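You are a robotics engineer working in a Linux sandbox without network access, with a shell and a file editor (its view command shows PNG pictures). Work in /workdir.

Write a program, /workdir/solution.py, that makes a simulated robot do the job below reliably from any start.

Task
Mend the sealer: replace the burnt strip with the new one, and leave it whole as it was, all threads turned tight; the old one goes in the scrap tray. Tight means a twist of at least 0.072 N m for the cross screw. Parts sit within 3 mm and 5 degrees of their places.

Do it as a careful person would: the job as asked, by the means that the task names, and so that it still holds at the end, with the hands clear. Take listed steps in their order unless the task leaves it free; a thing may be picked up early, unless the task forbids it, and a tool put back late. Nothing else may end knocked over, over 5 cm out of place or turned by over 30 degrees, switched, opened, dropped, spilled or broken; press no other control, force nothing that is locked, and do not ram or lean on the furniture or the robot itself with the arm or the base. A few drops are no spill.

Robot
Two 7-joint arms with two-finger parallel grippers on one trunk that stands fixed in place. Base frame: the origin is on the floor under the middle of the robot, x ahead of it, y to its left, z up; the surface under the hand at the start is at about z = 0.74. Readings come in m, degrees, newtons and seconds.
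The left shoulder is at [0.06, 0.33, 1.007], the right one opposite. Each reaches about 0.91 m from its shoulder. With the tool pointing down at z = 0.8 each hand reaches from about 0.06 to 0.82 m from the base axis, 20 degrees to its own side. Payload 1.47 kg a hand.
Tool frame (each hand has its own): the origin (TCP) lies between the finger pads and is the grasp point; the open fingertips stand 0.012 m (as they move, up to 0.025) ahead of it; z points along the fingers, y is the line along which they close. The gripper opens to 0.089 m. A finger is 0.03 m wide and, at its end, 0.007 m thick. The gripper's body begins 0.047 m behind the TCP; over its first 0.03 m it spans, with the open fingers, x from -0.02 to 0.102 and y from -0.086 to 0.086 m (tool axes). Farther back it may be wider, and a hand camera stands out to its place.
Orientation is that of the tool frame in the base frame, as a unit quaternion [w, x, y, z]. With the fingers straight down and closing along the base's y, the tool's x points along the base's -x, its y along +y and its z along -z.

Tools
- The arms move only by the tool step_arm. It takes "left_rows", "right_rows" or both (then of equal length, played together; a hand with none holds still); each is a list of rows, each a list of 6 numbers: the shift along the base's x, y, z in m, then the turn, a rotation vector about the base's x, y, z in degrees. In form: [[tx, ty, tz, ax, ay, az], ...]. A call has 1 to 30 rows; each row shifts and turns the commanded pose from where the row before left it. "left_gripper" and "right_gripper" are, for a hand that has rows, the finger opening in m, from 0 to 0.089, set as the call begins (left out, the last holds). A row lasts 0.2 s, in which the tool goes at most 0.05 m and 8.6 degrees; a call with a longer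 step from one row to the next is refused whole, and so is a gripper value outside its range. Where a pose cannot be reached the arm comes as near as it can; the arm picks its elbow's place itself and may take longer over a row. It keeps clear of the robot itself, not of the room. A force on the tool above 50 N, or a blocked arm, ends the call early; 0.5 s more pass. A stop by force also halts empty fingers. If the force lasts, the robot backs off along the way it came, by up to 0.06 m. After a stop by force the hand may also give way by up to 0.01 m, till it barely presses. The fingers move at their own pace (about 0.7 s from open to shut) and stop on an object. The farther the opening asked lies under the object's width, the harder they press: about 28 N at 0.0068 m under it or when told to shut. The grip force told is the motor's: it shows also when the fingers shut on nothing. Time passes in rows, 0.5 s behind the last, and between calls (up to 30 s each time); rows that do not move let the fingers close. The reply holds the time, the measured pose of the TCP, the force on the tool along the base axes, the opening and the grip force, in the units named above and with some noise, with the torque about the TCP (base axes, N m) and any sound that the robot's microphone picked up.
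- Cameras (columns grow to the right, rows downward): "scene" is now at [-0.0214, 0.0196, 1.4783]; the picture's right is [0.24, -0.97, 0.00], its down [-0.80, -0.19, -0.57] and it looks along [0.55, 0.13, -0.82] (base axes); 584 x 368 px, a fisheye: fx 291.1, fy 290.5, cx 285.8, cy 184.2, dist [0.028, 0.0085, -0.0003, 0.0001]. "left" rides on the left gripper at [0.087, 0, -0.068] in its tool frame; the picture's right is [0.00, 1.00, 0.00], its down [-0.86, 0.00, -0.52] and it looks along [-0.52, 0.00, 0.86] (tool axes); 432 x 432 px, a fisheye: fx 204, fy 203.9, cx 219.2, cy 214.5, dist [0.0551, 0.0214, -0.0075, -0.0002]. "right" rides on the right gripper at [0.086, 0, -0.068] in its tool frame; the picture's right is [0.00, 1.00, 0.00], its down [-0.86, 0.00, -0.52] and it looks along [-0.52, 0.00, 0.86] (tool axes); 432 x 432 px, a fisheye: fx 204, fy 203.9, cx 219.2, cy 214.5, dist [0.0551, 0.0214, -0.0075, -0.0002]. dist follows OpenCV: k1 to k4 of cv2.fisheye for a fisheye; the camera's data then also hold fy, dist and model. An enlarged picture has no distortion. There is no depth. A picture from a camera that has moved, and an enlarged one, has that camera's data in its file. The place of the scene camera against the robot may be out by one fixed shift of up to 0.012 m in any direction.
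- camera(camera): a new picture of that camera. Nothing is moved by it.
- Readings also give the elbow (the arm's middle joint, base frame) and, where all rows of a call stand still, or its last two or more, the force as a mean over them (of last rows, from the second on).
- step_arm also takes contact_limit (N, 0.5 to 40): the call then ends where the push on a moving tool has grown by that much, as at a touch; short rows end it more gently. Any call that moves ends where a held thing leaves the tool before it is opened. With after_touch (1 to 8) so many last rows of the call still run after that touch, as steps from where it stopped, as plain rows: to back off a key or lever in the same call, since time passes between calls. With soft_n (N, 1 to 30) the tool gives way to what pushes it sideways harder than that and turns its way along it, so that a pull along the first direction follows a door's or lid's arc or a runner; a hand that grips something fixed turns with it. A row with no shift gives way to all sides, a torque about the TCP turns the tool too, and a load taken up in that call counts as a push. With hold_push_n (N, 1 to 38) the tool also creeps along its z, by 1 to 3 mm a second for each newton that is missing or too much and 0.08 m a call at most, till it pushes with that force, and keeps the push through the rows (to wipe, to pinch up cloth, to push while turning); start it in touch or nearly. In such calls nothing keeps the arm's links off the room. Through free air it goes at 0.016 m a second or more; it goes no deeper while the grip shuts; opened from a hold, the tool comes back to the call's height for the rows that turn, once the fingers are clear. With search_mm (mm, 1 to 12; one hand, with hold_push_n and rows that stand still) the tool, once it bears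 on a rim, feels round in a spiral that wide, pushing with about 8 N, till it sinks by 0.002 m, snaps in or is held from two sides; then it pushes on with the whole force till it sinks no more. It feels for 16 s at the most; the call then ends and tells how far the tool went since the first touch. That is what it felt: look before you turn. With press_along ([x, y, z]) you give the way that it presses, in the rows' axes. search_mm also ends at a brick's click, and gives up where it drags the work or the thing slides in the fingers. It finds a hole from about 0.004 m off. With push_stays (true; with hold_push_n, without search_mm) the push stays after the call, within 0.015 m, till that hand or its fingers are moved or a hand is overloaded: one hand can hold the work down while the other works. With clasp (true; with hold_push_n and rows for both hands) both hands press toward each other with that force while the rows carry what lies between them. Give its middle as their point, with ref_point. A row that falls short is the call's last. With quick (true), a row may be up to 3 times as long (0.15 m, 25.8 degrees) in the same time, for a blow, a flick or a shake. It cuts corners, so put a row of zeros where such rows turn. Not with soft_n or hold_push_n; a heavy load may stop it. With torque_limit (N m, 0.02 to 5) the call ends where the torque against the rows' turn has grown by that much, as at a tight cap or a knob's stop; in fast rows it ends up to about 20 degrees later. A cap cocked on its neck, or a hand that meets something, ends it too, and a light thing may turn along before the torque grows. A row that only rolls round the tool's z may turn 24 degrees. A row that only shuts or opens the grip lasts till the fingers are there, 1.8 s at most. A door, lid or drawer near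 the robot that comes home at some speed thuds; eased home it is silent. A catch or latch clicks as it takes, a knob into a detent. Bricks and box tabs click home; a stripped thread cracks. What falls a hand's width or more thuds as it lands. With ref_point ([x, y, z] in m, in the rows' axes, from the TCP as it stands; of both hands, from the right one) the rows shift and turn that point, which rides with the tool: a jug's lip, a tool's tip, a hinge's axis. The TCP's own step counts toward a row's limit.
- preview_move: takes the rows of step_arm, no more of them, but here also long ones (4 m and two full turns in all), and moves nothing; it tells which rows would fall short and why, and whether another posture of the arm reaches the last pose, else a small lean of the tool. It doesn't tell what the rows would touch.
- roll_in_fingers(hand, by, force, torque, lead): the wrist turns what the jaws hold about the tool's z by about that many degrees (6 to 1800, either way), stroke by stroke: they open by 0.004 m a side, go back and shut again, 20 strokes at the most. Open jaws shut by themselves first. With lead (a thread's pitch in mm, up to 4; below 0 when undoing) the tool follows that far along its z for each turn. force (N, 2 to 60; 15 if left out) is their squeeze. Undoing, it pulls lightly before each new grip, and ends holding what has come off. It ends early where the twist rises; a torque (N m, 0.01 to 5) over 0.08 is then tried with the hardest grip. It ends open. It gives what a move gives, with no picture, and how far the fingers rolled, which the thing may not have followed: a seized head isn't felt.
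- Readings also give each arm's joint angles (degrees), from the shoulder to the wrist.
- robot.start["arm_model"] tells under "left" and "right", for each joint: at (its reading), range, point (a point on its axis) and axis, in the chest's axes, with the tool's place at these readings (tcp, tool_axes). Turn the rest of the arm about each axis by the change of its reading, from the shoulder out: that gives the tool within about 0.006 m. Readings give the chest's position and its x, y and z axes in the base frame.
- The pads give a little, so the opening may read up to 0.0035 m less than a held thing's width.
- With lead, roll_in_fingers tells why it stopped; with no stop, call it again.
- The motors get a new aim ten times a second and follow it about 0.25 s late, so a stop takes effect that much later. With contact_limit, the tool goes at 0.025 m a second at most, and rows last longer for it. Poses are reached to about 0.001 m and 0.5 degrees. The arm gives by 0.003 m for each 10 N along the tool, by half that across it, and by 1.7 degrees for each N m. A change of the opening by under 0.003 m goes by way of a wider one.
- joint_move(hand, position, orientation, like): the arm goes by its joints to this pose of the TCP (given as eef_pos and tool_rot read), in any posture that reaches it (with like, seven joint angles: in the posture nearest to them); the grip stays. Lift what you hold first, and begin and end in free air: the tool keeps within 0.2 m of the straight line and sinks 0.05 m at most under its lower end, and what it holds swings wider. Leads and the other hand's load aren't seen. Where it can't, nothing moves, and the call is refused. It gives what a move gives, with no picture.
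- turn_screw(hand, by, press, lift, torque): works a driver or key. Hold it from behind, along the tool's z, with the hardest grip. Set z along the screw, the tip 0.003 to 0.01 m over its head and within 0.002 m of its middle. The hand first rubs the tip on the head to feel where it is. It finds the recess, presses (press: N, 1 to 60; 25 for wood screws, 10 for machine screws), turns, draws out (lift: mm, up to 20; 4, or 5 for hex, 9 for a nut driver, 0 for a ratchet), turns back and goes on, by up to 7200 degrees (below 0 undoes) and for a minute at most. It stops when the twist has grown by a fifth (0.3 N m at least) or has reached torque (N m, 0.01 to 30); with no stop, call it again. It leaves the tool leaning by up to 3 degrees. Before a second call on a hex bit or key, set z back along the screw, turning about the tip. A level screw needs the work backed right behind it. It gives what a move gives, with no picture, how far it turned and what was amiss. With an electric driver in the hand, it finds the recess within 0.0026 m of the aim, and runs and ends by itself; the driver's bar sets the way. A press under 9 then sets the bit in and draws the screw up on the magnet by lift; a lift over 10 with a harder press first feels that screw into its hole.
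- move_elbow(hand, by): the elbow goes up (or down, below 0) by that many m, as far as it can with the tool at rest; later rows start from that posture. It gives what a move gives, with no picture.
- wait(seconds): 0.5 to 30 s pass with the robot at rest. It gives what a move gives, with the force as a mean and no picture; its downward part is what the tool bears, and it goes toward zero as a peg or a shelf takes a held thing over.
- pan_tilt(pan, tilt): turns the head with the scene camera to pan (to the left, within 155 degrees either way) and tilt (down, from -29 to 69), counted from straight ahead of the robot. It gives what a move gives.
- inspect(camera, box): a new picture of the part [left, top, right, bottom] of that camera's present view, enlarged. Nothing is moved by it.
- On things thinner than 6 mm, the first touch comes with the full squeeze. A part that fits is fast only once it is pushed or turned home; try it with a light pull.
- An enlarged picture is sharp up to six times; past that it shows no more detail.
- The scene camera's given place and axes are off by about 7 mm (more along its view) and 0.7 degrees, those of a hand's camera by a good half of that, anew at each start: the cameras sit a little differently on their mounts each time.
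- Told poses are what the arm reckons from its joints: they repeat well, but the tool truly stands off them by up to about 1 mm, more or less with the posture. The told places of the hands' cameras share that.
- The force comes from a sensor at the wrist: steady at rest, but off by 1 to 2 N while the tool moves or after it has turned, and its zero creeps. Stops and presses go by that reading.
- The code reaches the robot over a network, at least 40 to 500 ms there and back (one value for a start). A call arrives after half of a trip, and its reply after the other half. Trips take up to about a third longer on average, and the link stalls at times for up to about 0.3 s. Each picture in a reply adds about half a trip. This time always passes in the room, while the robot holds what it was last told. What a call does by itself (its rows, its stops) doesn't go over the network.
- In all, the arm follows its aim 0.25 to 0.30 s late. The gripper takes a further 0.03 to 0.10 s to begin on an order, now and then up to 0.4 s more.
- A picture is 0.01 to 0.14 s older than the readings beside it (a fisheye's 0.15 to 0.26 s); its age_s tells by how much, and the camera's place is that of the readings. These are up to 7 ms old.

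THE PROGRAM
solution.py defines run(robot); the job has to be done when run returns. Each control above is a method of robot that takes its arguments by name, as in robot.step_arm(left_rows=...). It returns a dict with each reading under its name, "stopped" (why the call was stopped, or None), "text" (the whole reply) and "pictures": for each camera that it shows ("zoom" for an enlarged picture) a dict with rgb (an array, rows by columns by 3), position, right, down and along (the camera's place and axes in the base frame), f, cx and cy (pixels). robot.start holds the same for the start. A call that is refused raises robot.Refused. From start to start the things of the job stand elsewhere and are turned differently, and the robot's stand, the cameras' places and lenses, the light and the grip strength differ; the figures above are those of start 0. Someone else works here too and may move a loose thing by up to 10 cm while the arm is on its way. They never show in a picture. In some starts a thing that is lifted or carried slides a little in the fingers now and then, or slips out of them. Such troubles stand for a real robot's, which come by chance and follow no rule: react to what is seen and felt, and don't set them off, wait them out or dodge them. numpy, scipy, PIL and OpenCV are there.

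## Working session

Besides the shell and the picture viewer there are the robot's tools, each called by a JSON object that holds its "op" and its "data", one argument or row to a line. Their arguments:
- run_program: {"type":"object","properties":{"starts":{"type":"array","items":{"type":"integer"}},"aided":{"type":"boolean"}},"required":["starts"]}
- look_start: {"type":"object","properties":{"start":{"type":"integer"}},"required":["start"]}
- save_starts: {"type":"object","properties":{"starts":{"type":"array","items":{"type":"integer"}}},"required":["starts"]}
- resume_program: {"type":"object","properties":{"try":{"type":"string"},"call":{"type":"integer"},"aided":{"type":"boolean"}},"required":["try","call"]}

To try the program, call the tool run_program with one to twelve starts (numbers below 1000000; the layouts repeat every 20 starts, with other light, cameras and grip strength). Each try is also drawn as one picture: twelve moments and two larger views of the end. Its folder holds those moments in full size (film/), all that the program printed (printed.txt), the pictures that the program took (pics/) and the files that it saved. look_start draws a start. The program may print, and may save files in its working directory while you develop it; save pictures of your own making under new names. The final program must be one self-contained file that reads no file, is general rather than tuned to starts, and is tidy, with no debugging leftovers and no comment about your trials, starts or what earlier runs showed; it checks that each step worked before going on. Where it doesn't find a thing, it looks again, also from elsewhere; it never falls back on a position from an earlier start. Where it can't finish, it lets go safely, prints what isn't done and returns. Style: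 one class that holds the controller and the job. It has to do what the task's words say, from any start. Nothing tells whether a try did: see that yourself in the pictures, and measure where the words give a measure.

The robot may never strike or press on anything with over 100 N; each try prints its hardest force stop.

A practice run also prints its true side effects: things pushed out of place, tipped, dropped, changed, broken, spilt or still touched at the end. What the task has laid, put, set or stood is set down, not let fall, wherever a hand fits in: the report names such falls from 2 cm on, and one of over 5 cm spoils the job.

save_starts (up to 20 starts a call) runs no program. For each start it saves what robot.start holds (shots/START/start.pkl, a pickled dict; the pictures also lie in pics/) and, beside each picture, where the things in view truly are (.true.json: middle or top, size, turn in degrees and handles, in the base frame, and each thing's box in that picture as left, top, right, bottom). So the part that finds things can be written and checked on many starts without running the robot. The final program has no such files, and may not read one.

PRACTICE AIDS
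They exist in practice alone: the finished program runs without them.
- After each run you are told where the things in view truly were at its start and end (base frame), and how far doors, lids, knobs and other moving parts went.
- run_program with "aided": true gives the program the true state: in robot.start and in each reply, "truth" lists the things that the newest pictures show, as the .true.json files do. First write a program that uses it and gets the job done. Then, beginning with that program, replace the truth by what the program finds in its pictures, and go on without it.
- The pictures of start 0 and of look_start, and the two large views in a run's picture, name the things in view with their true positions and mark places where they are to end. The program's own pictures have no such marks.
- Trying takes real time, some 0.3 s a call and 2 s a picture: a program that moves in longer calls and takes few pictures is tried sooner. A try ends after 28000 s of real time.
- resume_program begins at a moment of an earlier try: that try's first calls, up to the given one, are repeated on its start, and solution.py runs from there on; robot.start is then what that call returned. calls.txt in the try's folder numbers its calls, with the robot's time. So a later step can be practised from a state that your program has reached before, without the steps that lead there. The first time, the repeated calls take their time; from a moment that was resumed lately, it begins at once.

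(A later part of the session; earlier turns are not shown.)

```bash
cd /workdir && sed -n 1,560p job.py
```

```text
# ---------------------------------------------------------------- the job

BOARD_TOP, TABLE_TOP = 0.752, 0.74
SIDE = {"left": 1, "right": -1}
OTHER = {"left": "right", "right": "left"}
DOWN = turn(y=180)
POSTURE = [20, -30, -20, 120, -10, 80, -70]
TWIST = 0.12
TRIES = 6

# How far a thing may lie from where it is believed to be (mm, degrees): as a rule, and at most.
# The axes are the thing's own with z up, or the tool's if it is held.
AT_REST = (4, 4, 0.7, 0.25, 0, 3), (15, 15, 0, 0, 0, 9)
ASKEW = (4, 4, 4, 2, 4, 3), (14, 14, 16, 12, 0, 6)
STEADY = (1.2, 1.2, 0.5, 0.12, 0, 0.15), (3, 3, 0, 0, 0, 0)
IN_HOLE = (0.4, 0.4, 3, 0, 0, 0), (0, 0, 5, 0, 0, 0)
FROM_AFAR = (10, 10, 10, 0.7, 0.7, 3), (40, 24, 0, 0, 0, 5)
IN_FINGERS = (3, 0.4, 0.6, 0.7, 2, 0.7), (12, 0, 12, 3, 10, 3)
END_ON = (3, 0.4, 0.3, 1.5, 4, 0), (5, 0, 0, 3, 10, 0)
SLIPPING = (5, 0.4, 5, 1.5, 5, 0.7), (25, 0, 35, 0, 40, 0)

# Where things are laid down meanwhile: x and y (mm) and the turn, in the sealer's axes.
PARKING = {"pin": (-20, 275, -90), "arm": (-105, 0, 0), "cover": (140, -180, 0), "driver": (-110, -380, 0),
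           "new strip": (-155, 0, 0), "burnt strip": (-155, 0, 0), "left screw": (90, 0, 0), "right screw": (90, 0, 0)}

# How the parts go in (mm): the last stretch, how short of its end and how far off they may seem, and the way to a wall.
FITTING = {"strip": ((0, 0, 10), 3.3, 2.5, (0, 0, 0)), "cover": ((0, 0, 13), 3.3, 2.5, (0, 0, 0)),
           "screw": ((0, 0, 10), 2.3, 6.5, (0, 0, 0)), "arm": ((0, 0, 28), 3.3, 5.5, (0, 5, 0)),
           "pin": ((0, -48, 0), 2.0, 2.3, (0, 0, 0))}
FEELING = [0.55 * k ** 0.5 * np.array([np.cos(2.4 * k), np.sin(2.4 * k)]) for k in range(14)]
BENEATH = {"pin": "arm", "cover": "new strip", "left screw": "cover"}

# The driver: where the hands meet over the sealer, the left and the right hand's grip on it, and its tip.
MEETING = shift(0.085, -0.02, 0.94) @ turn(z=180) @ turn(x=-45)
FROM_BEHIND = shift(y=-24 * MM) @ turn(x=-90) @ turn(z=180)
BY_NECK = shift(0, 38 * MM, 16 * MM) @ turn(z=-90) @ DOWN
BIT = shift(y=152.5 * MM)


class Job:
    """Holds the controller and does the job. A step that goes wrong raises RuntimeError and is tried anew."""

    def __init__(self, robot):
        self.robot = robot
        self.things = {name: SimpleNamespace(name=name, kind=model, doubt=STEADY if name == "body" else AT_REST,
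                                             pose=None, last=None, rested=None, bound=None,
                                             hand=None, grip=None, width=0, proper=True, balked=0)
                       for name, model in KINDS.items()}
        self.reading, self.tool, self.settled = {}, {}, True
        self.offset = {hand: np.zeros(3) for hand in SIDE}
        self.note(robot.start)
        self.aim = dict(self.tool)
        self.cameras = {name: make_view(picture) for name, picture in robot.start["pictures"].items()}
        self.mount = {hand: inv(self.tool[hand]) @ self.cameras[hand]["told"] for hand in SIDE}
        self.shoulder = {hand: np.add(robot.start["chest position"], robot.start["arm_model"][hand]["point"][0])
                         for hand in SIDE}
        self.correction = {}
        self.threaded = {"right screw": False, "left screw": False}
        self.misses = 0
        self.blocked = []
        self.pans = cycle((0, 14, -14))
        self.anchor = self.driver_home = None

    def steps(self):
        return [("find the sealer", self.find_sealer),
                ("pull the hinge pin", lambda: self.park("left", "pin", "left")),
                ("lift off the arm", lambda: self.park("left", "arm", "left")),
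                ("find the tools", self.find_tools),
                ("undo the right screw", lambda: self.undo("right screw")),
                ("undo the left screw", lambda: self.undo("left screw")),
                ("lay the driver down", self.put_driver_back),
                ("take out the right screw", lambda: self.take_out("right screw")),
                ("take out the left screw", lambda: self.take_out("left screw")),
                ("lift off the cover", lambda: self.park("right", "cover", "right")),
                ("lay the burnt strip in the scrap tray", self.scrap),
                ("set the new strip on its pegs", lambda: self.install("left", "new strip")),
                ("set the cover on", lambda: self.install("right", "cover")),
                ("set the left screw in", lambda: self.install("right", "left screw")),
                ("set the right screw in", lambda: self.install("right", "right screw")),
                ("tighten the left screw", lambda: self.tighten("left screw")),
                ("tighten the right screw", lambda: self.tighten("right screw")),
                ("put the driver back", self.put_driver_back),
                ("set the arm in its fork", lambda: self.install("left", "arm")),
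                ("push the hinge pin in", lambda: self.install("left", "pin")),
                ("clear the hands", self.clear_hands)]

    def run(self):
        steps = self.steps()
        for number, (title, step) in enumerate(steps):
            trouble = self.attempt(title, step)
            if trouble:
                self.let_go()
                print(f"Gave up: {trouble}. Not done: {'; '.join(title for title, _ in steps[number:])}.")
                return
        print("The sealer is mended.")

    def attempt(self, title, step):
        """Tries a step a few times; gives the last trouble, or None once it has worked."""
        trouble = None
        for _ in range(TRIES):
            try:
                if trouble:
                    self.recover()
                step()
                return None
            except (RuntimeError, self.robot.Refused) as error:
                trouble = str(error)
                print(f"Trying to {title}: {trouble}.")
        return trouble

    # ------------------------------------------------------------ the controller

    def call(self, control, **arguments):
        reply = getattr(self.robot, control)(**arguments)
        self.note(reply)
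        return reply

    def note(self, reply):
        """Takes in the readings, and notices a thing that has left the fingers."""
        self.reading.update({key: value for key, value in reply.items() if key != "pictures"})
        for hand in SIDE:
            if hand + "_eef_pos" in reply:
                pose = shift(*reply[hand + "_eef_pos"] + self.offset[hand])
                pose[:3, :3] = Rotation.from_quat(np.roll(reply[hand + "_tool_rot"], -1)).as_matrix()
                self.set_tool(hand, pose)
                thing = self.held(hand)
                if thing and self.opening(hand) < 0.45 * thing.width:
                    self.lose(thing)

    def set_tool(self, hand, pose):
        self.tool[hand] = pose
        thing = self.held(hand)
        if thing:
            thing.pose = pose @ inv(thing.grip)

    def held(self, hand):
        return next((thing for thing in self.things.values() if thing.hand == hand), None)

    def lose(self, thing):
        thing.last, thing.pose, thing.hand, thing.doubt = thing.pose, None, None, AT_REST

    def opening(self, hand):
        return self.reading[hand + "_opening"] / MM

    def act(self, side, control, **arguments):
        """A call that moves one hand; it must not cost either hand what it holds."""
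        held = [thing for thing in self.things.values() if thing.hand]
        reply = self.call(control, **arguments)
        self.settled = control == "wait"
        if reply["stopped"] or control not in ("step_arm", "wait") or "hold_push_n" in arguments:
            self.aim[side] = self.tool[side]
        for thing in held:
            if not thing.hand:
                raise RuntimeError(f"the {thing.name} slipped out of the fingers")
        return reply

    def stay(self, hand, **options):
        self.act(hand, "step_arm", **{hand + "_rows": [[0.0] * 6]}, **options)

    def set_fingers(self, hand, opening):
        self.stay(hand, **{hand + "_gripper": min(opening, 89) * MM})

    def spin(self, hand, goal):
        """The turn to the goal: the long way round where the wrist cannot go the short one."""
        short = rotvec(goal @ inv(self.aim[hand]))
        now = self.swivel(hand, self.aim[hand])
        now += 360 * round((self.reading[hand + "_joint angles"][6] - POSTURE[6] - now) / 360)
        wound = abs(SIDE[hand] * (self.swivel(hand, goal) - now) - short[2]) > 180
        return short - 360 * unit(short) if wound and abs(short[2]) > 0.8 * np.linalg.norm(short) > 20 else short

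    def glide(self, hand, goal, pace=0.03, touch=None, exact=True):
        """A straight move by rows of 'pace' m. With 'touch' (N) it tells whether a touch has ended it.

        Rows count from the commanded pose, which the tool follows in small jumps; so that pose is tracked.
        """
        way, spin = goal[:3, 3] - self.aim[hand][:3, 3], self.spin(hand, goal)
        count = int(max(np.linalg.norm(way) / pace, np.linalg.norm(spin) / min(400 * pace, 7))) + 1
        row = [float(value) for value in np.r_[way, spin] / count]
        options = {"contact_limit": touch} if touch else {}
        for done in range(0, count, 30):
            stop = self.act(hand, "step_arm", **{hand + "_rows": [row] * min(30, count - done)}, **options)["stopped"]
            if stop and "held thing" in stop:
                return self.glide(hand, goal, pace, touch, exact)
            if stop and touch and "force" in stop:
                return True
            if stop:
                raise RuntimeError(f"the {hand} arm stopped ({stop})")
        miss = apart(goal, self.tool[hand])
        if np.linalg.norm(miss[:3]) > 6 or np.linalg.norm(miss[3:]) > 4:
            self.aim[hand] = self.tool[hand]
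            if exact:
                raise RuntimeError(f"the {hand} arm fell short of its aim")
        else:
            self.aim[hand] = nudge(goal, 0.25 * miss)
        return False

    def pull(self, hand, goal):
        """A slow move with a limited force, tried a few times; tells whether it got there."""
        return not all(self.glide(hand, goal, 0.004, touch=13, exact=False) for _ in range(3))

    def back_off(self, hand, by):
        if not self.pull(hand, self.aim[hand] @ shift(z=-by)):
            raise RuntimeError(f"the {hand} hand is held fast")

    def bumps(self, points, margin, but=()):
        return any(touches(apply(inv(thing.pose), points), thing.kind.form, margin) for thing in self.things.values()
                   if thing.pose is not None and thing.name not in but)

    def travel(self, hand, goal):
        """Goes to the goal on a straight line, whose ends are raised no more than it takes to clear everything."""
        start, thing = self.aim[hand], self.held(hand)
        points = filling(gripper(self.opening(hand), camera=True))
        if thing:
            points = np.vstack([points, apply(inv(thing.grip), filling(thing.kind.form))])
        way, spin = goal[:3, 3] - start[:3, 3], self.spin(hand, goal)

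        def clear(heights):
            for share in np.linspace(0, 1, 3 + int(np.linalg.norm(way) / 0.02 + np.linalg.norm(spin) / 8)):
                pose = turn(*spin * share) @ start
                pose[:3, 3] = *(start[:2, 3] + way[:2] * share), np.interp(share, (0, 1), heights)
                placed = apply(pose, points)
                if placed[:, 2].min() < BOARD_TOP + 0.04 or self.bumps(placed, 0.012, [thing.name] if thing else []):
                    return False
            return True

        if np.linalg.norm(way[:2]) > 0.004 or np.linalg.norm(spin) > 3:
            heights = np.array([start[2, 3], goal[2, 3]])
            while heights.min() < 1.15 and not clear(heights):
                heights = np.maximum(heights, heights.min() + 0.01)
            if heights[0] > start[2, 3]:
                self.glide(hand, raised(start, heights[0] - start[2, 3]), 0.015)
            self.glide(hand, raised(goal, heights[1] - goal[2, 3]))
        if np.abs(apart(self.aim[hand], goal)).max() > 0.7 and self.glide(hand, goal, 0.005, touch=8):
            raise RuntimeError(f"the {hand} hand has met something on its way")

    def relax(self, hand, goal):
        """Travels to a goal in free air, and there brings the elbow back if it has wandered."""
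        self.travel(hand, goal)
        if abs(self.reading[hand + "_joint angles"][0] - POSTURE[0]) > 22:
            like = [*POSTURE[:6], float(POSTURE[6] + self.swivel(hand, goal))]
            quaternion = np.roll(Rotation.from_matrix(goal[:3, :3]).as_quat(), 1).tolist()
            with suppress(self.robot.Refused):
                self.act(hand, "joint_move", hand=hand, position=goal[:3, 3].tolist(), orientation=quaternion, like=like)

    def unwind(self, hand):
        """Relaxes an arm high over the board if its shoulder has turned far."""
        if abs(self.reading[hand + "_joint angles"][0] - 30) > 60:
            self.relax(hand, self.on_board(-40, 150 * SIDE[hand], 90 * SIDE[hand], 340) @ DOWN)

    def stand_by(self, hand):
        """Takes an empty hand out of the way."""
        if not self.held(hand):
            self.relax(hand, shift(0.33, 0.5 * SIDE[hand], 1.05) @ turn(z=90 * SIDE[hand]) @ DOWN)

    @staticmethod
    def swivel(hand, pose):
        """How far the wrist has to turn from its usual stand, in which the camera is on the inner side."""
        return (SIDE[hand] * heading(pose) + 40) % 360 - 130

    def reaches(self, hand, pose):
        x, y, z = apply(pose, (0, 0, -0.27)) - self.shoulder[hand]
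        return (np.hypot(x, y) > 0.195 and np.linalg.norm([x, y, max(z, 0.2)]) < 0.72
                and -SIDE[hand] * y < min(2.7 * x, 0.63) and -100 < self.swivel(hand, pose) < 200)

    def on_board(self, x, y, angle=0.0, z=0.0):
        """A pose on the board, from mm and degrees in the sealer's axes."""
        return self.things["body"].pose @ shift(x * MM, y * MM, (z - DECK_HEIGHT) * MM) @ turn(z=angle)

    def over_board(self, points, margin=0):
        """Which of the points lie over the board, that many mm from its edge."""
        places, (low, high) = apply(inv(self.things["body"].pose), points)[:, :2] / MM, np.transpose(BOARD)
        return ((places > low + margin) & (places < high - margin)).all(1)

    def sunk(self, thing, pose, share):
        """Tells whether a thing, shrunk to that share, would reach into the board, the table or another thing."""
        points = apply(pose, filling(thing.kind.form, share))
        floor = np.where(self.over_board(points), BOARD_TOP, TABLE_TOP) - 0.003
        return (points[:, 2] < floor).any() or self.bumps(points, -0.001, [thing.name])

    # ------------------------------------------------------------ seeing

    def camera_pose(self, camera):
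        told = self.tool[camera] @ self.mount[camera] if camera in SIDE else self.cameras[camera]["told"]
        return nudge(told, self.correction.get(camera, np.zeros(6)))

    def snap(self, camera, point=None, size=None):
< truncated lines 289-296 >
...le, (rows, columns) = project(whole, near), whole["image"].shape[:2]
            if near[2] < 0.02 or not inside(whole, middle, 8):
                return None
            half = np.clip(whole["lens"]["f"] * size / 2 / np.linalg.norm(near), 30, 0.33 * rows)
            middle = np.clip(middle, half, (columns - half, rows - half))
            box = [int(value) for value in np.r_[middle - half, middle + half]]
            view = make_view(self.call("inspect", camera=camera, box=box)["pictures"]["zoom"])
        if camera in SIDE:
            view["told"] = shift(*self.offset[camera]) @ view["told"]
            self.set_tool(camera, view["told"] @ inv(self.mount[camera]))
        view["pose"] = self.camera_pose(camera)
        view["hands"] = [(gripper(self.opening(hand), hand != camera), self.tool[hand]) for hand in SIDE]
        return view

    def covers(self, view, but, margin=0.0):
        """What may hide a thing in a view: the hands and the other things."""
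        others = [(thing.kind.form, thing.pose, margin - 0.3 * MM) for thing in self.things.values()
                  if thing.pose is not None and thing is not but]
        hands = [(form, pose, margin + 0.3 * MM) for form, pose in view["hands"]]
        return [(form, inv(view["pose"]) @ pose, grown) for form, pose, grown in hands + others]

    def look(self, hand, *things):
        """Enlarged pictures of the things' telling spots, and the whole view if a thing is long."""
        views = [self.snap(hand)] if any(len(thing.kind.spots) > 1 for thing in things) else []
        palm = gripper(89)["solids"][:1]
        for thing in things:
            for *spot, size in thing.kind.spots:
                point = apply(thing.pose, np.multiply(spot, MM))
                if not hidden(apply(inv(self.tool[hand]), [point]), self.mount[hand][:3, 3], palm, 0)[0]:
                    views.append(self.snap(hand, point, size * MM))
        return [view for view in views if view]

    def match(self, thing, views, doubt, span):
        """The pose near the believed one in which a thing best matches the views, and its mark.

        A picture tells depth poorly, so a thing whose height is well known keeps it, and its tilt.
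        """
        terms = [(view, thing.kind.form, inv(view["pose"]) @ thing.pose, self.covers(view, thing)) for view in views]
        axes = ((2, 1, 0), (0, 2, 1), (0, 1, 2))[np.abs(thing.pose[2, :3]).argmax()]
        if thing.hand:
            axes = np.abs(thing.grip[:3, :3]).argmax(1)
        order = np.r_[axes, np.add(axes, 3)]
        by, mark = best_nudge(terms, np.take(doubt, order), np.take(span, order),
                              *(0.88, 0.12) if thing.hand else (SURE, 0.05))
        pose = thing.pose @ by
        if doubt[2] < 1 and not thing.hand:
            pose[:3, :3] = (turn(z=rotvec(pose @ inv(thing.pose))[2]) @ thing.pose)[:3, :3]
            pose[2, 3] = thing.pose[2, 3]
        return pose, mark

    def measure(self, thing, views, doubt=None, least=PASSABLE):
        """Brings a thing's pose up to date; tells whether it was seen. Even the sealer may have been shifted."""
        pose, mark = self.match(thing, views, *doubt or thing.doubt)
        if mark < least:
            if thing.name == "body" and not doubt and self.measure(thing, views, AT_REST, SURE):
                self.anchor = thing.pose
                return True
            return False
        if thing.hand:
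            thing.grip = inv(pose) @ self.tool[thing.hand]
        self.move(thing, pose)
        return True

    def check_grip(self, thing, views):
        """Measures a held thing and tells whether it was seen. One that has slid far needs a new grip."""
        if self.measure(thing, views):
            return True
        thing.proper = False
        return self.measure(thing, views, SLIPPING, SURE)

    def move(self, thing, pose):
        """Corrects a thing's pose; what is on the sealer or fixed beside it follows the sealer's."""
        if thing.name == "body":
            for name in PLACES:
                part = self.things[name]
                if not part.hand and self.in_place(part, 7):
                    part.pose = pose @ inv(thing.pose) @ part.pose
            self.things["fixtures"].pose = pose
        thing.pose = pose

    def in_place(self, thing, within):
        if thing.pose is None:
            return False
        place = self.things["body"].pose @ PLACES[thing.name]
        ways = either_way(place) if thing.kind.grip[3] == 0 else [place]
        offs = [np.linalg.norm(np.reshape(apart(way, thing.pose), (2, 3)), axis=1) for way in ways]
        return any(off[0] < within and off[1] < 2 + within for off in offs)

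    def guesses(self, thing, views, supports):
        """Where the views suggest that a thing lies on one of the supports: its footing there, likeliest first."""
        model, found = thing.kind, []
        cell = np.clip(min(half for _, half, _, _ in model.paint) / 6, 1.5, 4)
        for support, area in supports:
            for view in filter(None, views):
                level, covers = raised(support, model.top * MM), self.covers(view, thing, 0.005)
                found += [(score, support @ shift(x, y) @ turn(z=angle))
                          for score, x, y, angle in sightings(view, model.paint, level, area, cell, covers)]
        found.sort(key=lambda one: -one[0])
        return [footing for score, footing in found[:5] if score > max(0.45, 0.6 * found[0][0])]

    def settle(self, thing, footing, lie, eye):
        """How a thing that seems from the eye to have that footing would come to rest on what is beneath it."""
        ray = eye - raised(footing, thing.kind.top * MM)[:3, 3]
        poses = (shift(*ray * (height - footing[2, 3]) / ray[2]) @ footing @ turn(x=tilt) @ lie
                 for height in np.arange(TABLE_TOP, BOARD_TOP + 0.12, 0.003)
                 for tilt in (0, 5, -5, 10, -10, 16, -16, 24, -24, 34, -34))
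        return next((pose for pose in poses if not self.sunk(thing, pose, 1.0)), footing @ lie)

    def haunts(self, thing):
        """Where a thing lay before and where it was bound for; the pin may also stick half in the hinge."""
        poses = [pose for pose in (thing.rested, thing.bound) if pose is not None]
        if thing.name == "pin":
            poses.append(self.things["body"].pose @ PLACES["pin"] @ shift(y=-25 * MM))
        return poses

    def expected(self, thing, pose):
        return any(np.linalg.norm(apart(known, pose)[:3]) < 13 and known[:3, 2] @ pose[:3, 2] > 0.85
                   for known in self.haunts(thing))

    def notions(self, thing, hand, point):
        """How a thing may lie near a point, likeliest first: each time a few rival poses, and their doubt.

        It may be at one of its haunts, or wherever something looks like it. Once it has been handled,
        it may also lie on the sealer, beside the board, on its side or askew.
        """
        model, handled, eye = thing.kind, thing.rested is not None, self.camera_pose(hand)[:3, 3]
        known = [pose for pose in self.haunts(thing) if np.linalg.norm((pose[:3, 3] - point)[:2]) < 0.15]
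        yield from (([pose], AT_REST) for pose in known)
        views = [self.snap(hand, point + (x, y, 0), 0.2) for x in (-0.07, 0.07) for y in (-0.07, 0.07)
                 ] if model.length < 30 else [self.snap(hand)]
        supports = [(self.on_board(0, 0), BOARD), (self.things["body"].pose, DECK)][:1 + handled]
        footings, lies = self.guesses(thing, views, supports), model.lies + model.upsets * handled
        yield from (([footing @ lie for lie in lies], AT_REST) for footing in footings)
        if handled:
            beside = [footing for footing in self.guesses(thing, views, [(shift(z=TABLE_TOP - BOARD_TOP) @ supports[0][0], TABLE)])[:2]
                      if not self.over_board([footing[:3, 3]], 10)[0]]
            yield from (([footing @ lie for lie in lies], AT_REST) for footing in beside)
            yield from (([pose], ASKEW) for pose in known)
            for footing in footings[:2] + beside[:1]:
                yield [self.settle(thing, footing, lie, eye) for lie in lies], ASKEW

    def spot(self, thing, hand, point):
        """Looks for a thing under a hand, near a point; tells whether it was found."""
        best = None, FOUND, AT_REST
        try:
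            for poses, doubt in self.notions(thing, hand, point):
                view, fits = self.snap(hand, poses[0][:3, 3], (1.3 * thing.kind.length + 50) * MM), []
                for thing.pose in poses:
                    pose, mark = self.match(thing, [view] if view else [], *doubt)
                    fits.append((pose, mark - 0.1 * (len(fits) >= len(thing.kind.lies))))
                thing.pose, mark = max(fits, key=lambda fit: fit[1])
                if mark > 0.4:
                    pose, mark = self.match(thing, self.look(hand, thing), *doubt)
                    if mark > best[1] and (self.expected(thing, pose) or not self.sunk(thing, pose, 0.6)):
                        best = pose, mark, doubt
                if best[1] >= SURE:
                    break
        finally:
            thing.pose, _, thing.doubt = best
        return thing.pose is not None

    def places_to_look(self, thing):
        """Where a thing was last, where the head's camera suspects it, and then the whole board."""
        if thing.last is not None:
            yield thing.last
        if any(colour in COLOURS for colour, *_ in thing.kind.paint):
            self.clear_hands()
            yield from self.guesses(thing, self.overview(), [(self.on_board(0, 0), TABLE)])[:3]
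        yield from (self.on_board(x, y) for x in (-100, 110) for y in (300, 100, -100, -300))

    def overview(self):
        return [self.snap("scene", (0.45, y, BOARD_TOP), 0.62) for y in (0.02, -0.23, 0.27)]

    def search(self, thing):
        """Finds a thing whose place is not known, with a hand's camera from above."""
        if thing.pose is not None:
            return
        self.free_hands()
        for place in self.places_to_look(thing):
            spot = np.clip(apart(self.things["body"].pose, place)[:2], (-120, -380), (110, 330))
            point = self.on_board(*spot)[:3, 3]
            goals = {hand: shift(*point + (0, 0, 0.24)) @ turn(z=90 * side) @ DOWN for hand, side in SIDE.items()}
            hand = min(SIDE, key=lambda one: (not self.reaches(one, goals[one]), one not in self.correction,
                                              -SIDE[one] * point[1]))
            self.prepare(hand)
            self.travel(hand, goals[hand])
            if self.opening(hand) < 45:
                self.set_fingers(hand, 70)
            if self.spot(thing, hand, point):
                return
        raise RuntimeError(f"the {thing.name} is nowhere to be seen")

    def find_sealer(self):
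        sealer, body = self.things["sealer"], self.things["body"]
        for thing in self.things.values():
            thing.pose = None
        self.clear_hands()
        self.call("pan_tilt", pan=next(self.pans), tilt=56)
        self.snap("scene")
        found = []
        for footing in self.guesses(sealer, self.overview(), [(shift(z=BOARD_TOP), ((200, 850), (-500, 500)))])[:2]:
            view = self.snap("scene", footing[:3, 3], 0.48)
            for lie in sealer.kind.lies if view else ():
                sealer.pose = footing @ lie
                found.append(self.match(sealer, [view], *FROM_AFAR))
        sealer.pose = None
        pose, mark = max(found, key=lambda one: one[1], default=(None, 0))
        if mark < 0.35:
            raise RuntimeError("the sealer is nowhere to be seen")
        body.pose = shift(*pose[:2, 3], BOARD_TOP) @ turn(z=heading(pose)) @ body.kind.lies[0]
        for name in set(PLACES) - {"new strip"}:
            self.things[name].pose = body.pose @ PLACES[name]
        self.move(body, body.pose)
        self.prepare("left")
        for name in PLACES:
            self.things[name].rested = self.things[name].pose
        self.search(self.things["new strip"])

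    def find_tools(self):
        self.prepare("right")
        for name in ("tray", "driver", "left holder", "right holder"):
            self.search(self.things[name])
        self.driver_home = self.things["driver"].pose

    def calibrate(self, hand):
        """Finds how a hand's camera truly sits, from its fingers and from the sealer seen from three sides.

        The arm's readings get an offset, so that both hands agree on where the sealer is.
        """
        body, side, mount = self.things["body"], SIDE[hand], self.mount[hand]
        rough, fingers, terms, offsets = body.pose, [], [], []

        def seen(numbers, view, station):
            """The numbers: the camera's error, the sealer's, and the arm's at each station."""
            sealer = nudge(rough, numbers[6:12] + numbers[12 + 6 * station:18 + 6 * station])
            return inv(nudge(view["told"], numbers[:6])) @ sealer

        self.travel(hand, self.on_board(-90, 200 * side, 90 * side, 190) @ DOWN)
        for opening in (89, 50):
            self.set_fingers(hand, opening)
            view = self.snap(hand, apply(self.tool[hand], (0, 0, 0.01)), (opening + 50) * MM)
            fingers += 2 * [(view, finger_edges(self.opening(hand)))]
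        by, _ = best_nudge([(view, form, inv(mount), []) for view, form in fingers],
                           (4, 4, 6, 0, 0, 0), (10, 10, 16, 0, 0, 0))
        self.correction[hand] = apart(mount, inv(by) @ mount)
        for station, (x, y, angle) in enumerate(((0, -60, 90), (0, 200, 90), (0, 140, 0), (-20, 140, 180))):
            self.travel(hand, self.on_board(x, y * side, angle * side, 190) @ DOWN)
            views = self.look(hand, body)
            for span in ((25, 25, 0, 0, 0, 0), (6, 6, 4, 0, 0, 0)):
                self.move(body, self.match(body, views, (8, 8, 3, 0.5, 0.5, 1), span)[0])
            offsets += list(apart(rough, body.pose))
            terms += [(view, body.kind.form, partial(seen, view=view, station=station), self.covers(view, body))
                      for view in views]
            self.move(body, rough)
        terms += [(view, form, lambda numbers: inv(nudge(mount, numbers[:6])), []) for view, form in fingers]
        doubt = [4, 4, 7, 0.5, 0.5, 0.5, 15, 15, 1, 0, 0, 1.5] + [0.6, 0.6, 0.6, 0.1, 0.1, 0.1] * 4
        numbers, mark = adjust(terms, doubt, (2, 2, 1.5, 1, 0.6, 0.4), np.r_[self.correction[hand], [0] * 6, offsets])
        if mark < PASSABLE:
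            raise RuntimeError(f"the {hand} camera's views of the sealer disagree")
        self.correction[hand], measured = numbers[:6], nudge(rough, numbers[6:12])
        if OTHER[hand] not in self.correction:
            self.anchor = raised(measured, (rough - measured)[2, 3])
        self.offset[hand] = (self.anchor - measured)[:3, 3]
        self.aim[hand], self.tool[hand] = (shift(*self.offset[hand]) @ poses[hand] for poses in (self.aim, self.tool))
```

```bash
cd /workdir && sed -n 560,1094p job.py
```

```text
    def prepare(self, hand):
        """Makes a hand ready to work: the other one out of its way, its camera calibrated."""
        self.stand_by(OTHER[hand])
        if hand not in self.correction:
            try:
                self.calibrate(hand)
            except RuntimeError:
                self.correction.pop(hand, None)
                raise
        self.move(self.things["body"], self.anchor)

    # ------------------------------------------------------------ picking and placing

    @staticmethod
    def top_face(thing, pose):
        """The face that is uppermost when a thing has that pose: its axes and its width."""
        return max(thing.kind.faces, key=lambda face: (pose @ face[0])[2, 2])

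    def choose_grip(self, hand, thing, proper, pose=None):
        """The tool's pose in the thing's axes for a grip from above; None if the hand has no reach or no room.

        A proper grip is the one to fit the thing with; any other serves to lay it elsewhere.
        A bar that lies rolled is gripped higher up, so that the lower finger clears the board.
        """
        _, along, tips, side = thing.kind.grip
        if side == 0:
            side = -SIDE[hand]
            if pose is None and abs(heading(thing.pose)) > 90:
                thing.pose = thing.pose @ turn(z=180)
        pose = thing.pose if pose is None else pose
        axes, width = self.top_face(thing, pose)
        slides = (0, 15, -15, 30, -30, 50, -50) if len(thing.kind.faces) == 4 else (0,)
        leans = (0,) if "screw" in thing.name else (0, 25, -25)
        stands = [(0, 0)] if proper else [(lean, flip) for lean in leans for flip in (0, 180)]
        tips += 15 * abs((pose @ axes)[2, 0]) * (len(slides) > 1)
        grips = (axes @ shift(0, (along * side + slide) * MM, (tips + 0.2 * abs(lean)) * MM) @ turn(z=flip - 90 * side)
                 @ DOWN @ turn(y=lean) @ shift(z=-fingertips(width) * MM) for lean, flip in stands for slide in slides)
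        points = filling(gripper(width + 0.7 * thing.kind.play, camera=True))
        snug = pose is thing.pose and self.expected(thing, pose)
        return next((grip for grip in grips if (pose @ grip)[2, 2] < -0.75 and self.reaches(hand, pose @ grip)
                     and (snug or not self.bumps(apply(pose @ grip, points), -0.001, [thing.name]))), None)

    def pick(self, hand, thing, proper=True):
        """Ends with the thing in the hand's fingers, not yet lifted."""
        for go in range(10):
            if thing.hand == hand and (thing.proper or not proper):
                return
            self.free_hands(but=thing)
            self.search(thing)
            if thing.hand:
                self.park(thing.hand, thing.name, hand)
                continue
            helpers = [one for one in (hand, OTHER[hand]) if self.choose_grip(one, thing, False) is not None]
            grip = self.choose_grip(hand, thing, proper)
            if grip is not None:
                self.prepare(hand)
                self.reach_for(hand, thing, grip, by_feel=go > 1)
                thing.proper = proper and grip[2, 2] < -0.9
            elif helpers:
                self.park(helpers[0], thing.name, hand)
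            else:
                self.make_room(thing)
        raise RuntimeError(f"the {thing.name} could not be gripped")

    def reach_for(self, hand, thing, grip, by_feel):
        """One go at gripping a thing. It is looked at on the way down, since it may have been moved.

        By feel, the hand goes on even if the close views show too little, and grips wherever it touches down.
        """
        axes, width = self.top_face(thing, thing.pose)
        top = apply(inv(axes), filling(thing.kind.form))[:, 2].max() - thing.kind.grip[2] * MM + 0.004

        def aim(height):
            return thing.pose @ shift(*axes[:3, 2] * height) @ grip

        self.travel(hand, aim(top + 0.046))
        self.set_fingers(hand, width + thing.kind.play)
        for height, play in ((top + 0.046, 15), (top, 5), (0, 4)):
            if height == 0:
                self.glide(hand, aim(top), 0.004)
            goal = aim(height)
            touched = height <= top and self.glide(hand, goal, 0.004 if height else 0.0015, touch=3.5)
            blocked = touched and apart(goal, self.tool[hand])[2] < -2.5 and not (by_feel and height == 0)
            if touched and not blocked and "screw" not in thing.name:
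                self.back_off(hand, 0.001)
            seen = self.measure(thing, self.look(hand, thing)) or height == 0 or (by_feel and height == top)
            if blocked or not seen or np.abs(apart(goal, aim(height))).max() > play:
                if height <= top:
                    self.back_off(hand, top + 0.02 - height)
                if not seen:
                    self.lose(thing)
                return
        self.glide(hand, aim(0) @ shift(z=apart(aim(0), self.aim[hand])[2] * MM), 0.004)
        self.set_fingers(hand, 0)
        if abs(self.opening(hand) - width) > (1.5 if width < 10 else 4.5):
            self.set_fingers(hand, width + thing.kind.play)
            self.back_off(hand, top + 0.02)
            self.lose(thing)
            return
        thing.rested = thing.pose
        self.take_hold(hand, thing, grip, width)

    def take_hold(self, hand, thing, grip, width):
        """The shut fingers have drawn the thing to their middle and square to them."""
        held = inv(self.tool[hand]) @ thing.pose
        held = turn(*np.degrees(np.cross((held @ grip)[:3, 1], (0, 1, 0)))) @ held
        held[1, 3] -= (held @ grip)[1, 3]
        thing.doubt = END_ON if "screw" in thing.name or grip is FROM_BEHIND else IN_FINGERS
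        thing.hand, thing.grip, thing.width = hand, inv(held), width
        self.set_tool(hand, self.tool[hand])

    def ways_out(self, thing):
        """The ways by which a thing can be shifted to where a hand can grip it, shortest first.

        A long thing can only be pushed along or across itself.
        """
        ways = []
        for angle in heading(thing.pose) + np.arange(0, 360, 90) if thing.kind.length > 70 else range(0, 360, 45):
            roomy = False
            for length in np.arange(0.008, 0.26, 0.008):
                way = turn(z=angle)[:3, 0] * length
                pose = shift(*way) @ thing.pose
                if self.sunk(thing, pose, 0.6) or not self.over_board([pose[:3, 3]], 25)[0] and length > 0.06:
                    break
                before, roomy = roomy, any(self.choose_grip(hand, thing, False, pose) is not None for hand in SIDE)
                if before and roomy:
                    ways.append(way)
                    break
        return sorted(ways, key=np.linalg.norm)

    def make_room(self, thing):
        """Shifts a thing that cannot be gripped as it lies.

        Shut fingers push it from behind, or press on a round one and roll it.
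        One that stands on end is pushed over, and a bar that leans to its side is pushed upright.
        """
        points, fingers = apply(thing.pose, filling(thing.kind.form)), filling(gripper(0, camera=True))
        axis, middle = thing.pose[:3, 2 if "screw" in thing.name else 1], points.mean(0)
        up, height = (thing.pose @ self.top_face(thing, thing.pose)[0])[:3, 2], np.ptp(points[:, 2])
        bar, upended = len(thing.kind.faces) == 4, abs(axis[2]) > 0.7
        leaning = bar and abs(np.cross(axis, up)[2]) > 0.4
        top = np.r_[middle[:2], points[np.linalg.norm((points - middle)[:, :2], axis=1) < 0.025, 2].max()]
        ways = ([turn(z=angle)[:3, 0] * 0.7 * height for angle in (180, 90, 270, 0)] if upended else
                [-0.8 * height * up * (1, 1, 0)] if leaning else self.ways_out(thing))
        for way in ways:
            ahead = unit(way)
            behind = middle + ahead * (((points - middle) @ ahead).min() - 0.013)
            behind[2] = points[:, 2].min() + (0.65 * height if upended or leaning else 0.003)
            strokes = [(behind, way + 0.007 * ahead, False)]
            if not bar and not upended and abs(axis @ ahead) < 0.5:
                strokes.append((top, 1.7 * way, True))
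            hands = sorted(SIDE, key=lambda one: -SIDE[one] * middle[1])
            for (point, stroke, pressing), aside, hand, flip in product(strokes, (0, 6, -6, 12, -12), hands, (0, 180)):
                facing = turn(z=np.degrees(np.arctan2(-ahead[0], ahead[1])) + flip) @ DOWN
                start = shift(*point) @ facing @ shift(aside * MM, 0, -fingertips(0) * MM)
                if all(self.reaches(hand, pose) and not self.bumps(apply(pose, fingers), 0, [thing.name])
                       for pose in (shift(*stroke * share) @ start for share in np.linspace(0, 1, 7))):
                    return self.shove(hand, thing, start, stroke, pressing)
        self.lose(thing)
        raise RuntimeError(f"the {thing.name} lies out of reach")

    def shove(self, hand, thing, start, stroke, pressing):
        self.prepare(hand)
        self.set_fingers(hand, 0)
        self.travel(hand, raised(start, 0.04))
        self.lose(thing)
        self.glide(hand, raised(start, -0.012 * pressing), 0.002, touch=3)
        count = min(int(np.linalg.norm(stroke) / 0.002), 30)
        rows = [[*map(float, stroke / count), 0.0, 0.0, 0.0]] * count
        self.act(hand, "step_arm", **{hand + "_rows": rows}, **{"hold_push_n": 5} if pressing else {"contact_limit": 7})
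        self.aim[hand], thing.last = self.tool[hand], shift(*stroke) @ thing.last
        self.back_off(hand, 0.03)

    def lift(self, hand, thing, proper=True):
        """Picks a thing up and draws it clear of where it was."""
        self.pick(hand, thing, proper)
        way = np.array([0, 0, 0.03 if thing.name == "arm" else 0.018])
        if thing.name == "pin":
            across, along, up = apart(self.things["body"].pose @ PLACES["pin"], thing.pose)[:3]
            if np.hypot(across, up) < 6 and along > -49:
                way = (self.things["body"].pose @ PLACES["pin"])[:3, 1] * (-50 - along) * MM
        goal, screwed = shift(*way) @ self.aim[hand], "screw" in thing.name and self.in_place(thing, 8)
        if self.glide(hand, goal, 0.003, touch=5) if screwed else not self.pull(hand, goal):
            if screwed:
                self.threaded[thing.name] = False
            self.release(hand, thing, thing.rested)
            raise RuntimeError(f"the {thing.name} does not come free")

    def place(self, hand, thing, base, offset, way, within=None, wall=(0, 0, 0)):
        """Brings the held thing to base.pose @ offset, the last stretch from 'way' (mm, in its axes), and lets go.

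        With 'within' (mm) it is a close fit: the base is measured too, and the way in is felt for if need be.
        With 'wall' (mm) it is set down that far from a wall and then pushed against it.
        Where the thing or the hand hides the base from straight above, that is measured from beside.
        A thing that cannot be made out in the fingers is laid down by touch.
        """
        length, across = np.linalg.norm(way), EYE[np.equal(way, 0)]
        covering = within and (thing.name == "arm" or thing.grip[2, 2] > -0.7)
        thing.bound = base.pose @ offset

        def aim(gap, aside=(0, 0)):
            return base.pose @ offset @ shift(*(np.multiply(way, gap / length) + aside @ across - wall) * MM) @ thing.grip

        def sight(base_too):
            views = self.look(hand, thing, *([base] if base_too else []))
            seen = self.check_grip(thing, views)
            if within and base.name == "body" and not thing.proper:
                raise RuntimeError(f"the {thing.name} has shifted in the fingers")
            if base_too:
                self.measure(base, views)
            return seen

        def short():
            return apart(base.pose @ offset, thing.pose)[:3] @ way / length

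        self.travel(hand, shift(-0.09 if covering else 0, 0, 0.035) @ aim(length))
        if not sight(within) and not within:
            self.glide(hand, aim(-25), 0.0012, touch=4)
            return self.release(hand, thing, thing.pose)
        self.glide(hand, raised(aim(length), 0.035), 0.01)
        if self.glide(hand, aim(length), 0.004, touch=4):
            self.back_off(hand, 0.02)
            raise RuntimeError(f"something is in the way of the {thing.name}")
        for _ in range(3 if within else 1):
            sight(within and not covering)
            step = apart(self.aim[hand], aim(length))
            self.glide(hand, aim(length), 0.004)
            if np.abs(step).max() < 1:
                break
        self.feel_in(hand, aim, short, within, 10 if thing.name == "pin" else 4)
        if within:
            self.measure(thing, self.look(hand, thing))
        gap = short()
        if gap > (within or 7):
            self.aim[hand] = self.tool[hand]
            self.pull(hand, shift(*(aim(length) - aim(gap))[:3, 3]) @ self.aim[hand])
            raise RuntimeError(f"the {thing.name} stopped {gap:.1f} mm short of its place")
        if any(wall) and not self.glide(hand, shift(*base.pose[:3, :3] @ wall * 2.2 * MM) @ self.aim[hand], 0.001, touch=5):
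            raise RuntimeError(f"the {thing.name} has not met its stop")
        self.release(hand, thing, base.pose @ offset)

    def feel_in(self, hand, aim, short, within, push):
        """Moves a thing in till it touches. If a close fit stops short, it is eased off and tried a little aside."""
        deepest, tries, aside = np.inf, None, FEELING[0]
        while True:
            self.glide(hand, aim(-3 if within else -5, aside), 0.0012, touch=push)
            gap, before = short(), aside
            if gap < deepest - 1.5:
                deepest, tries = gap, iter(FEELING[0 if aside.any() else 1:])
            aside = next(tries, None)
            if not within or gap <= within or aside is None:
                return
            self.pull(hand, aim(gap + 1.6, before))
            self.glide(hand, aim(gap + 1.6, aside), 0.004, touch=push)

    def release(self, hand, thing, pose):
        """Opens the fingers, backs away and sees that the thing lies near that pose."""
        thing.hand, thing.pose, thing.rested, thing.bound, thing.doubt = None, pose, pose, None, AT_REST
        self.set_fingers(hand, thing.width + min(thing.kind.play, 10))
        self.back_off(hand, 0.03)
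        self.glide(hand, self.aim[hand] @ shift(z=-0.025))
        if not self.measure(thing, self.look(hand, thing)):
            self.lose(thing)
            self.search(thing)
        if np.linalg.norm((thing.pose - pose)[:3, 3]) > 0.02:
            raise RuntimeError(f"the {thing.name} is not where it was let go")

    def set_down(self, hand, thing, wish, taker=None):
        """Lays the held thing on the free spot of the board nearest to the wish; a taker must reach it there."""
        body, own = self.things["body"], filling(thing.kind.form)
        points = np.vstack([own, apply(thing.grip, filling(gripper(thing.width + 16, True)))])
        ticks = np.arange(-0.2, 0.21, 0.01)
        for x, y in sorted(((x, y) for x in ticks for y in ticks), key=lambda step: np.hypot(*step)):
            goal = shift(x, y) @ wish
            if self.over_board(apply(goal, own), 12).all() and self.reaches(hand, goal @ thing.grip) \
                    and all(np.linalg.norm(goal[:2, 3] - spot) > 0.035 for spot in self.blocked) \
                    and not self.bumps(apply(goal, points), 0.006, [thing.name]) \
                    and (not taker or self.choose_grip(taker, thing, True, goal) is not None):
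                try:
                    return self.place(hand, thing, body, inv(body.pose) @ goal, 10 * goal[2, :3].round())
                except RuntimeError as error:
                    if "in the way" in str(error) or "short of its place" in str(error):
                        self.blocked.append(goal[:2, 3])
                    raise
        raise RuntimeError(f"there is no room for the {thing.name}")

    def stow(self, screw):
        """Stands a screw in its holder; for one that lay on its side the hand tips over."""
        holder, body = self.things[screw.name.replace("screw", "holder")], self.things["body"]
        holder.pose = shift(*(holder.pose - body.pose)[:3, 3]) @ body.pose
        if screw.grip[2, 2] > -0.7:
            self.travel("right", raised(holder.pose, 0.09) @ turn(z=-90) @ DOWN)
        self.place("right", screw, holder, np.eye(4), (0, 0, 16), 7)

    def park(self, hand, name, taker):
        """One hand lays a thing aside, right side up, where the taker can get a proper grip on it."""
        thing = self.things[name]
        self.lift(hand, thing, proper=False)
        if "screw" in name and hand == "right" and thing.grip[2, 0] > -0.5:
            return self.stow(thing)
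        while len(thing.kind.faces) == 4 and thing.grip[2, 2] > -0.5:
            self.roll_over(thing)
        self.set_down(thing.hand, thing, self.on_board(*PARKING[name]) @ thing.kind.lies[0], taker)

    def free_hands(self, but=None):
        for hand in SIDE:
            thing = self.held(hand)
            if thing is None or thing is but:
                continue
            if thing.name == "driver":
                self.put_driver_back()
            else:
                self.park(hand, thing.name, hand)

    def hand_over(self, thing, grip, width):
        """The other hand takes a held thing with that grip, and the giver backs away."""
        giver, taker = thing.hand, OTHER[thing.hand]
        self.set_fingers(taker, width + 39)
        self.travel(taker, thing.pose @ grip @ shift(z=-0.1))
        if self.glide(taker, thing.pose @ grip, 0.004, touch=5):
            raise RuntimeError("the hands met wrongly")
        if grip is FROM_BEHIND and self.glide(taker, self.aim[taker] @ shift(z=0.0205), 0.002, touch=3.5):
            self.back_off(taker, 0.001)
        self.set_fingers(taker, 0)
        if not -5 < self.opening(taker) - width < 9:
            raise RuntimeError(f"the {taker} hand missed the {thing.name}")
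        self.take_hold(taker, thing, grip, width)
        self.set_fingers(giver, self.opening(giver) + 30)
        self.glide(giver, self.aim[giver] @ shift(z=-0.1), 0.015)

    def roll_over(self, thing):
        """Passes a bar to the other hand, which grips it a quarter turn nearer to its top."""
        giver, taker, options = thing.hand, OTHER[thing.hand], []
        for angle in (180, 0):
            stand = turn(z=angle) @ DOWN
            stand = shift((self.things["body"].pose - stand @ inv(thing.grip))[0, 3], 0, 0.97) @ stand
            options.append((*self.top_face(thing, turn(x=90 * SIDE[taker]) @ stand @ inv(thing.grip)), stand))
        axes, width, stand = max(options, key=lambda option: option[0][2, 2].round())
        self.travel(giver, stand)
        self.check_grip(thing, self.look(giver, thing))
        along = thing.grip[1, 3] + (0.048 if thing.grip[1, 3] < 0.005 else -0.048)
        grips = [axes @ shift(0, along, thing.kind.grip[2] * MM) @ turn(z=angle) @ DOWN @ shift(z=-fingertips(width) * MM)
                 for angle in (90, -90)]
        self.hand_over(thing, max(grips, key=lambda grip: (thing.pose @ grip)[0, 0]), width)
        self.stand_by(giver)
        self.travel(taker, shift(*self.aim[taker][:3, 3]) @ turn(z=180) @ DOWN)

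    # ------------------------------------------------------------ the steps

    def take_out(self, name):
        screw, holder = self.things[name], self.things[name.replace("screw", "holder")]
        for _ in range(3):
            self.undo(name)
            if not screw.hand and np.linalg.norm(apart(holder.pose, screw.pose)[:3]) < 6 and screw.pose[2, 2] > 0.9:
                return
            self.park("right", name, "right")
        raise RuntimeError(f"the {name} is not in its holder")

    def scrap(self):
        thing, tray = self.things["burnt strip"], self.things["tray"]
        self.search(tray)
        self.lift("right", thing)
        self.travel("right", raised(tray.pose, 0.05) @ turn(z=180 * (abs(heading(tray.pose)) > 90)) @ thing.grip)
        if not self.measure(tray, [self.snap("right")]):
            self.lose(tray)
            raise RuntimeError("the tray is not where it was")
        self.place("right", thing, tray, shift(z=-16 * MM) @ turn(z=180 * (abs(heading(tray.pose)) > 90)), (0, 0, 10))

    def install(self, hand, name):
        """Fits a part. If it has twice not gone in, it gets a new grip and the part beneath it is set anew."""
        thing, body = self.things[name], self.things["body"]
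        way, short, off, wall = FITTING[name.split()[-1]]
        offset = PLACES[name] @ shift(z=THREAD * ("screw" in name))
        thing.balked += bool(thing.hand)
        if thing.balked > 1:
            self.free_hands()
            if name in BENEATH:
                self.install(hand, BENEATH[name])
            thing.balked = 0
        self.lift(hand, thing)
        self.place(hand, thing, body, offset, way, short, wall)
        if not self.in_place(thing, off):
            raise RuntimeError(f"the {name} does not sit right")
        thing.pose = body.pose @ offset

    def wielded(self):
        """Tells whether the left hand holds the driver from behind."""
        driver = self.things["driver"]
        return driver.hand == "left" and driver.grip[1, 2] > 0.6

    def pass_driver(self):
        """Passes the driver to the other hand: the left one holds it from behind, the right one by its neck."""
        driver = self.things["driver"]
        giver, meeting = driver.hand, shift(self.things["body"].pose[0, 3]) @ MEETING
        aside = shift(meeting[0, 3] - 0.07, -0.25, 0.95) @ turn(z=90) @ DOWN
        loose = giver == "left" and not self.sight_driver()
        self.travel("right", aside)
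        if giver == "right" and not (self.check_grip(driver, self.look("right", driver)) and driver.proper):
            raise RuntimeError("the driver has shifted in the fingers")
        self.travel(giver, meeting @ driver.grip)
        if loose:
            self.check_grip(driver, self.look("left", driver))
        self.hand_over(driver, FROM_BEHIND if giver == "right" else BY_NECK, driver.kind.grip[0])
        driver.proper = True
        self.travel("right", aside)

    def fetch_driver(self):
        if not self.wielded():
            self.lift("right", self.things["driver"])
            self.pass_driver()
        self.prepare("left")

    def put_driver_back(self):
        driver = self.things["driver"]
        if self.wielded():
            self.pass_driver()
        self.lift("right", driver)
        self.stand_by("left")
        self.set_down("right", driver, self.driver_home)

    def tip_over(self, pose, height):
        """The left tool's pose, upright, that has the driver's tip that far over a pose.

        Each time the bit has missed the recess, it comes at another angle.
        """
        upright = turn(z=heading(self.things["body"].pose) + (90, 120, 60)[self.misses % 3]) @ DOWN
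        tip = (upright @ inv(self.things["driver"].grip) @ BIT)[:3, 3]
        return shift(*pose[:3, 3] + (0, 0, height) - tip) @ upright

    def sight_driver(self):
        """Feels on the bare board how far the driver stands out of the left hand, then sees how it leans.

        Tells whether it is still held well. A narrow grip means that it has slid down to its very end.
        """
        driver, spot = self.things["driver"], self.on_board(80, 10)
        if self.opening("left") < 24:
            driver.grip[1, 3] = min(driver.grip[1, 3], -0.07)
        self.unwind("left")
        self.travel("left", self.tip_over(spot, 0.045))
        if not self.glide("left", self.tip_over(spot, -0.045), 0.004, touch=4):
            raise RuntimeError("the driver's tip does not reach the board")
        driver.grip = shift(y=(spot - driver.pose @ BIT)[2, 3]) @ driver.grip
        self.glide("left", raised(self.aim["left"], 0.05), 0.015)
        seen = self.check_grip(driver, self.look("left", driver))
        return seen and driver.grip[1, 2] > np.cos(np.radians(4.5)) and driver.grip[1, 3] > -0.038

    def sight_screw(self, screw):
        """Holds the driver, well gripped, over a screw and measures that; gives how high it stands (m)."""
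        body, seat = self.things["body"], PLACES[screw.name]
        self.fetch_driver()
        if not self.sight_driver() or self.misses % 5 == 4:
            self.pass_driver()
            self.fetch_driver()
            self.sight_driver()
        self.travel("left", self.tip_over(screw.pose, 0.034))
        views = self.look("left", screw, body)
        self.measure(body, views)
        screw.pose = body.pose @ seat @ shift(z=np.clip(apart(body.pose @ seat, screw.pose)[2] * MM, 0, THREAD))
        if not self.measure(screw, views, IN_HOLE):
            self.lose(screw)
            raise RuntimeError(f"the {screw.name} is not to be seen in its hole")
        screw.rested = screw.pose
        return apart(body.pose @ seat, screw.pose)[2] * MM

    def drive(self, screw, by, torque):
        """One spell of turning a screw; gives why it ended and how far it turned."""
        goal = self.tip_over(screw.pose, 0.0095)
        self.glide("left", raised(goal, 0.0145), 0.004)
        if self.glide("left", goal, 0.002, touch=4):
            self.back_off("left", 0.005)
        reply = self.act("left", "turn_screw", hand="left", by=by, press=10, lift=4, torque=torque)
        why, turned = reply["stopped"] or "", abs(reply.get("turned") or 0)
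        self.misses = 0 if turned > 150 or "twist has grown" in why else self.misses + 1
        self.back_off("left", 0.03)
        return why, turned

    def undo(self, name):
        """Turns a screw out a little past its thread's end; much farther could cock it and wrench the driver.

        For a screw that is still in its thread, self.threaded tells whether the last spell seemed to end that.
        """
        screw = self.things[name]
        for _ in range(20):
            self.search(screw)
            if name not in self.threaded or not self.in_place(screw, 8):
                return
            height = self.sight_screw(screw)
            if self.threaded[name] and height > 0.8 * THREAD:
                del self.threaded[name]
                screw.pose = self.things["body"].pose @ PLACES[name] @ shift(z=THREAD)
            else:
                rest = float(360 * max(THREAD - height, 0) / PITCH + 400)
                why, turned = self.drive(screw, -rest, 0.4 if height < 0.25 * THREAD else 0.16)
                self.threaded[name] = turned > 0.9 * rest or "no further" in why or "twist has grown" in why
        raise RuntimeError(f"the {name} does not come loose")

    def tighten(self, name):
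        """Turns a screw in until it stands low and has twice stopped the driver, the second time at once."""
        screw, stops, turned = self.things[name], 0, None
        self.search(screw)
        if screw.hand or not self.in_place(screw, 8):
            self.install("right", name)
        for _ in range(20):
            if self.sight_screw(screw) > 0.35 * THREAD:
                stops = 0
            elif stops > 1 and turned < 100:
                return
            why, turned = self.drive(screw, 7200, TWIST)
            stops, turned = (stops + 1, turned) if "twist has grown" in why else (stops, np.inf)
        raise RuntimeError(f"the {name} does not get tight")

    def clear_hands(self):
        for hand in SIDE:
            self.stand_by(hand)

    def recover(self):
        """After a trouble, an empty hand that is close to something opens and backs away."""
        self.aim = dict(self.tool)
        for hand in SIDE:
            if not self.held(hand) and (self.tool[hand][2, 3] < BOARD_TOP + 0.13 or self.tool[hand][2, 2] > -0.9):
                self.set_fingers(hand, self.opening(hand) + 12)
                self.back_off(hand, 0.05)
        for hand in self.correction:
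            if abs(self.reading[hand + "_joint angles"][0]) > 150:
                self.unwind(hand)

    def let_go(self):
        """Sets down whatever is still held, and takes the hands away."""
        self.attempt("set things down", self.free_hands)
        self.attempt("clear the hands", self.clear_hands)


def run(robot):
    Job(robot).run()
```

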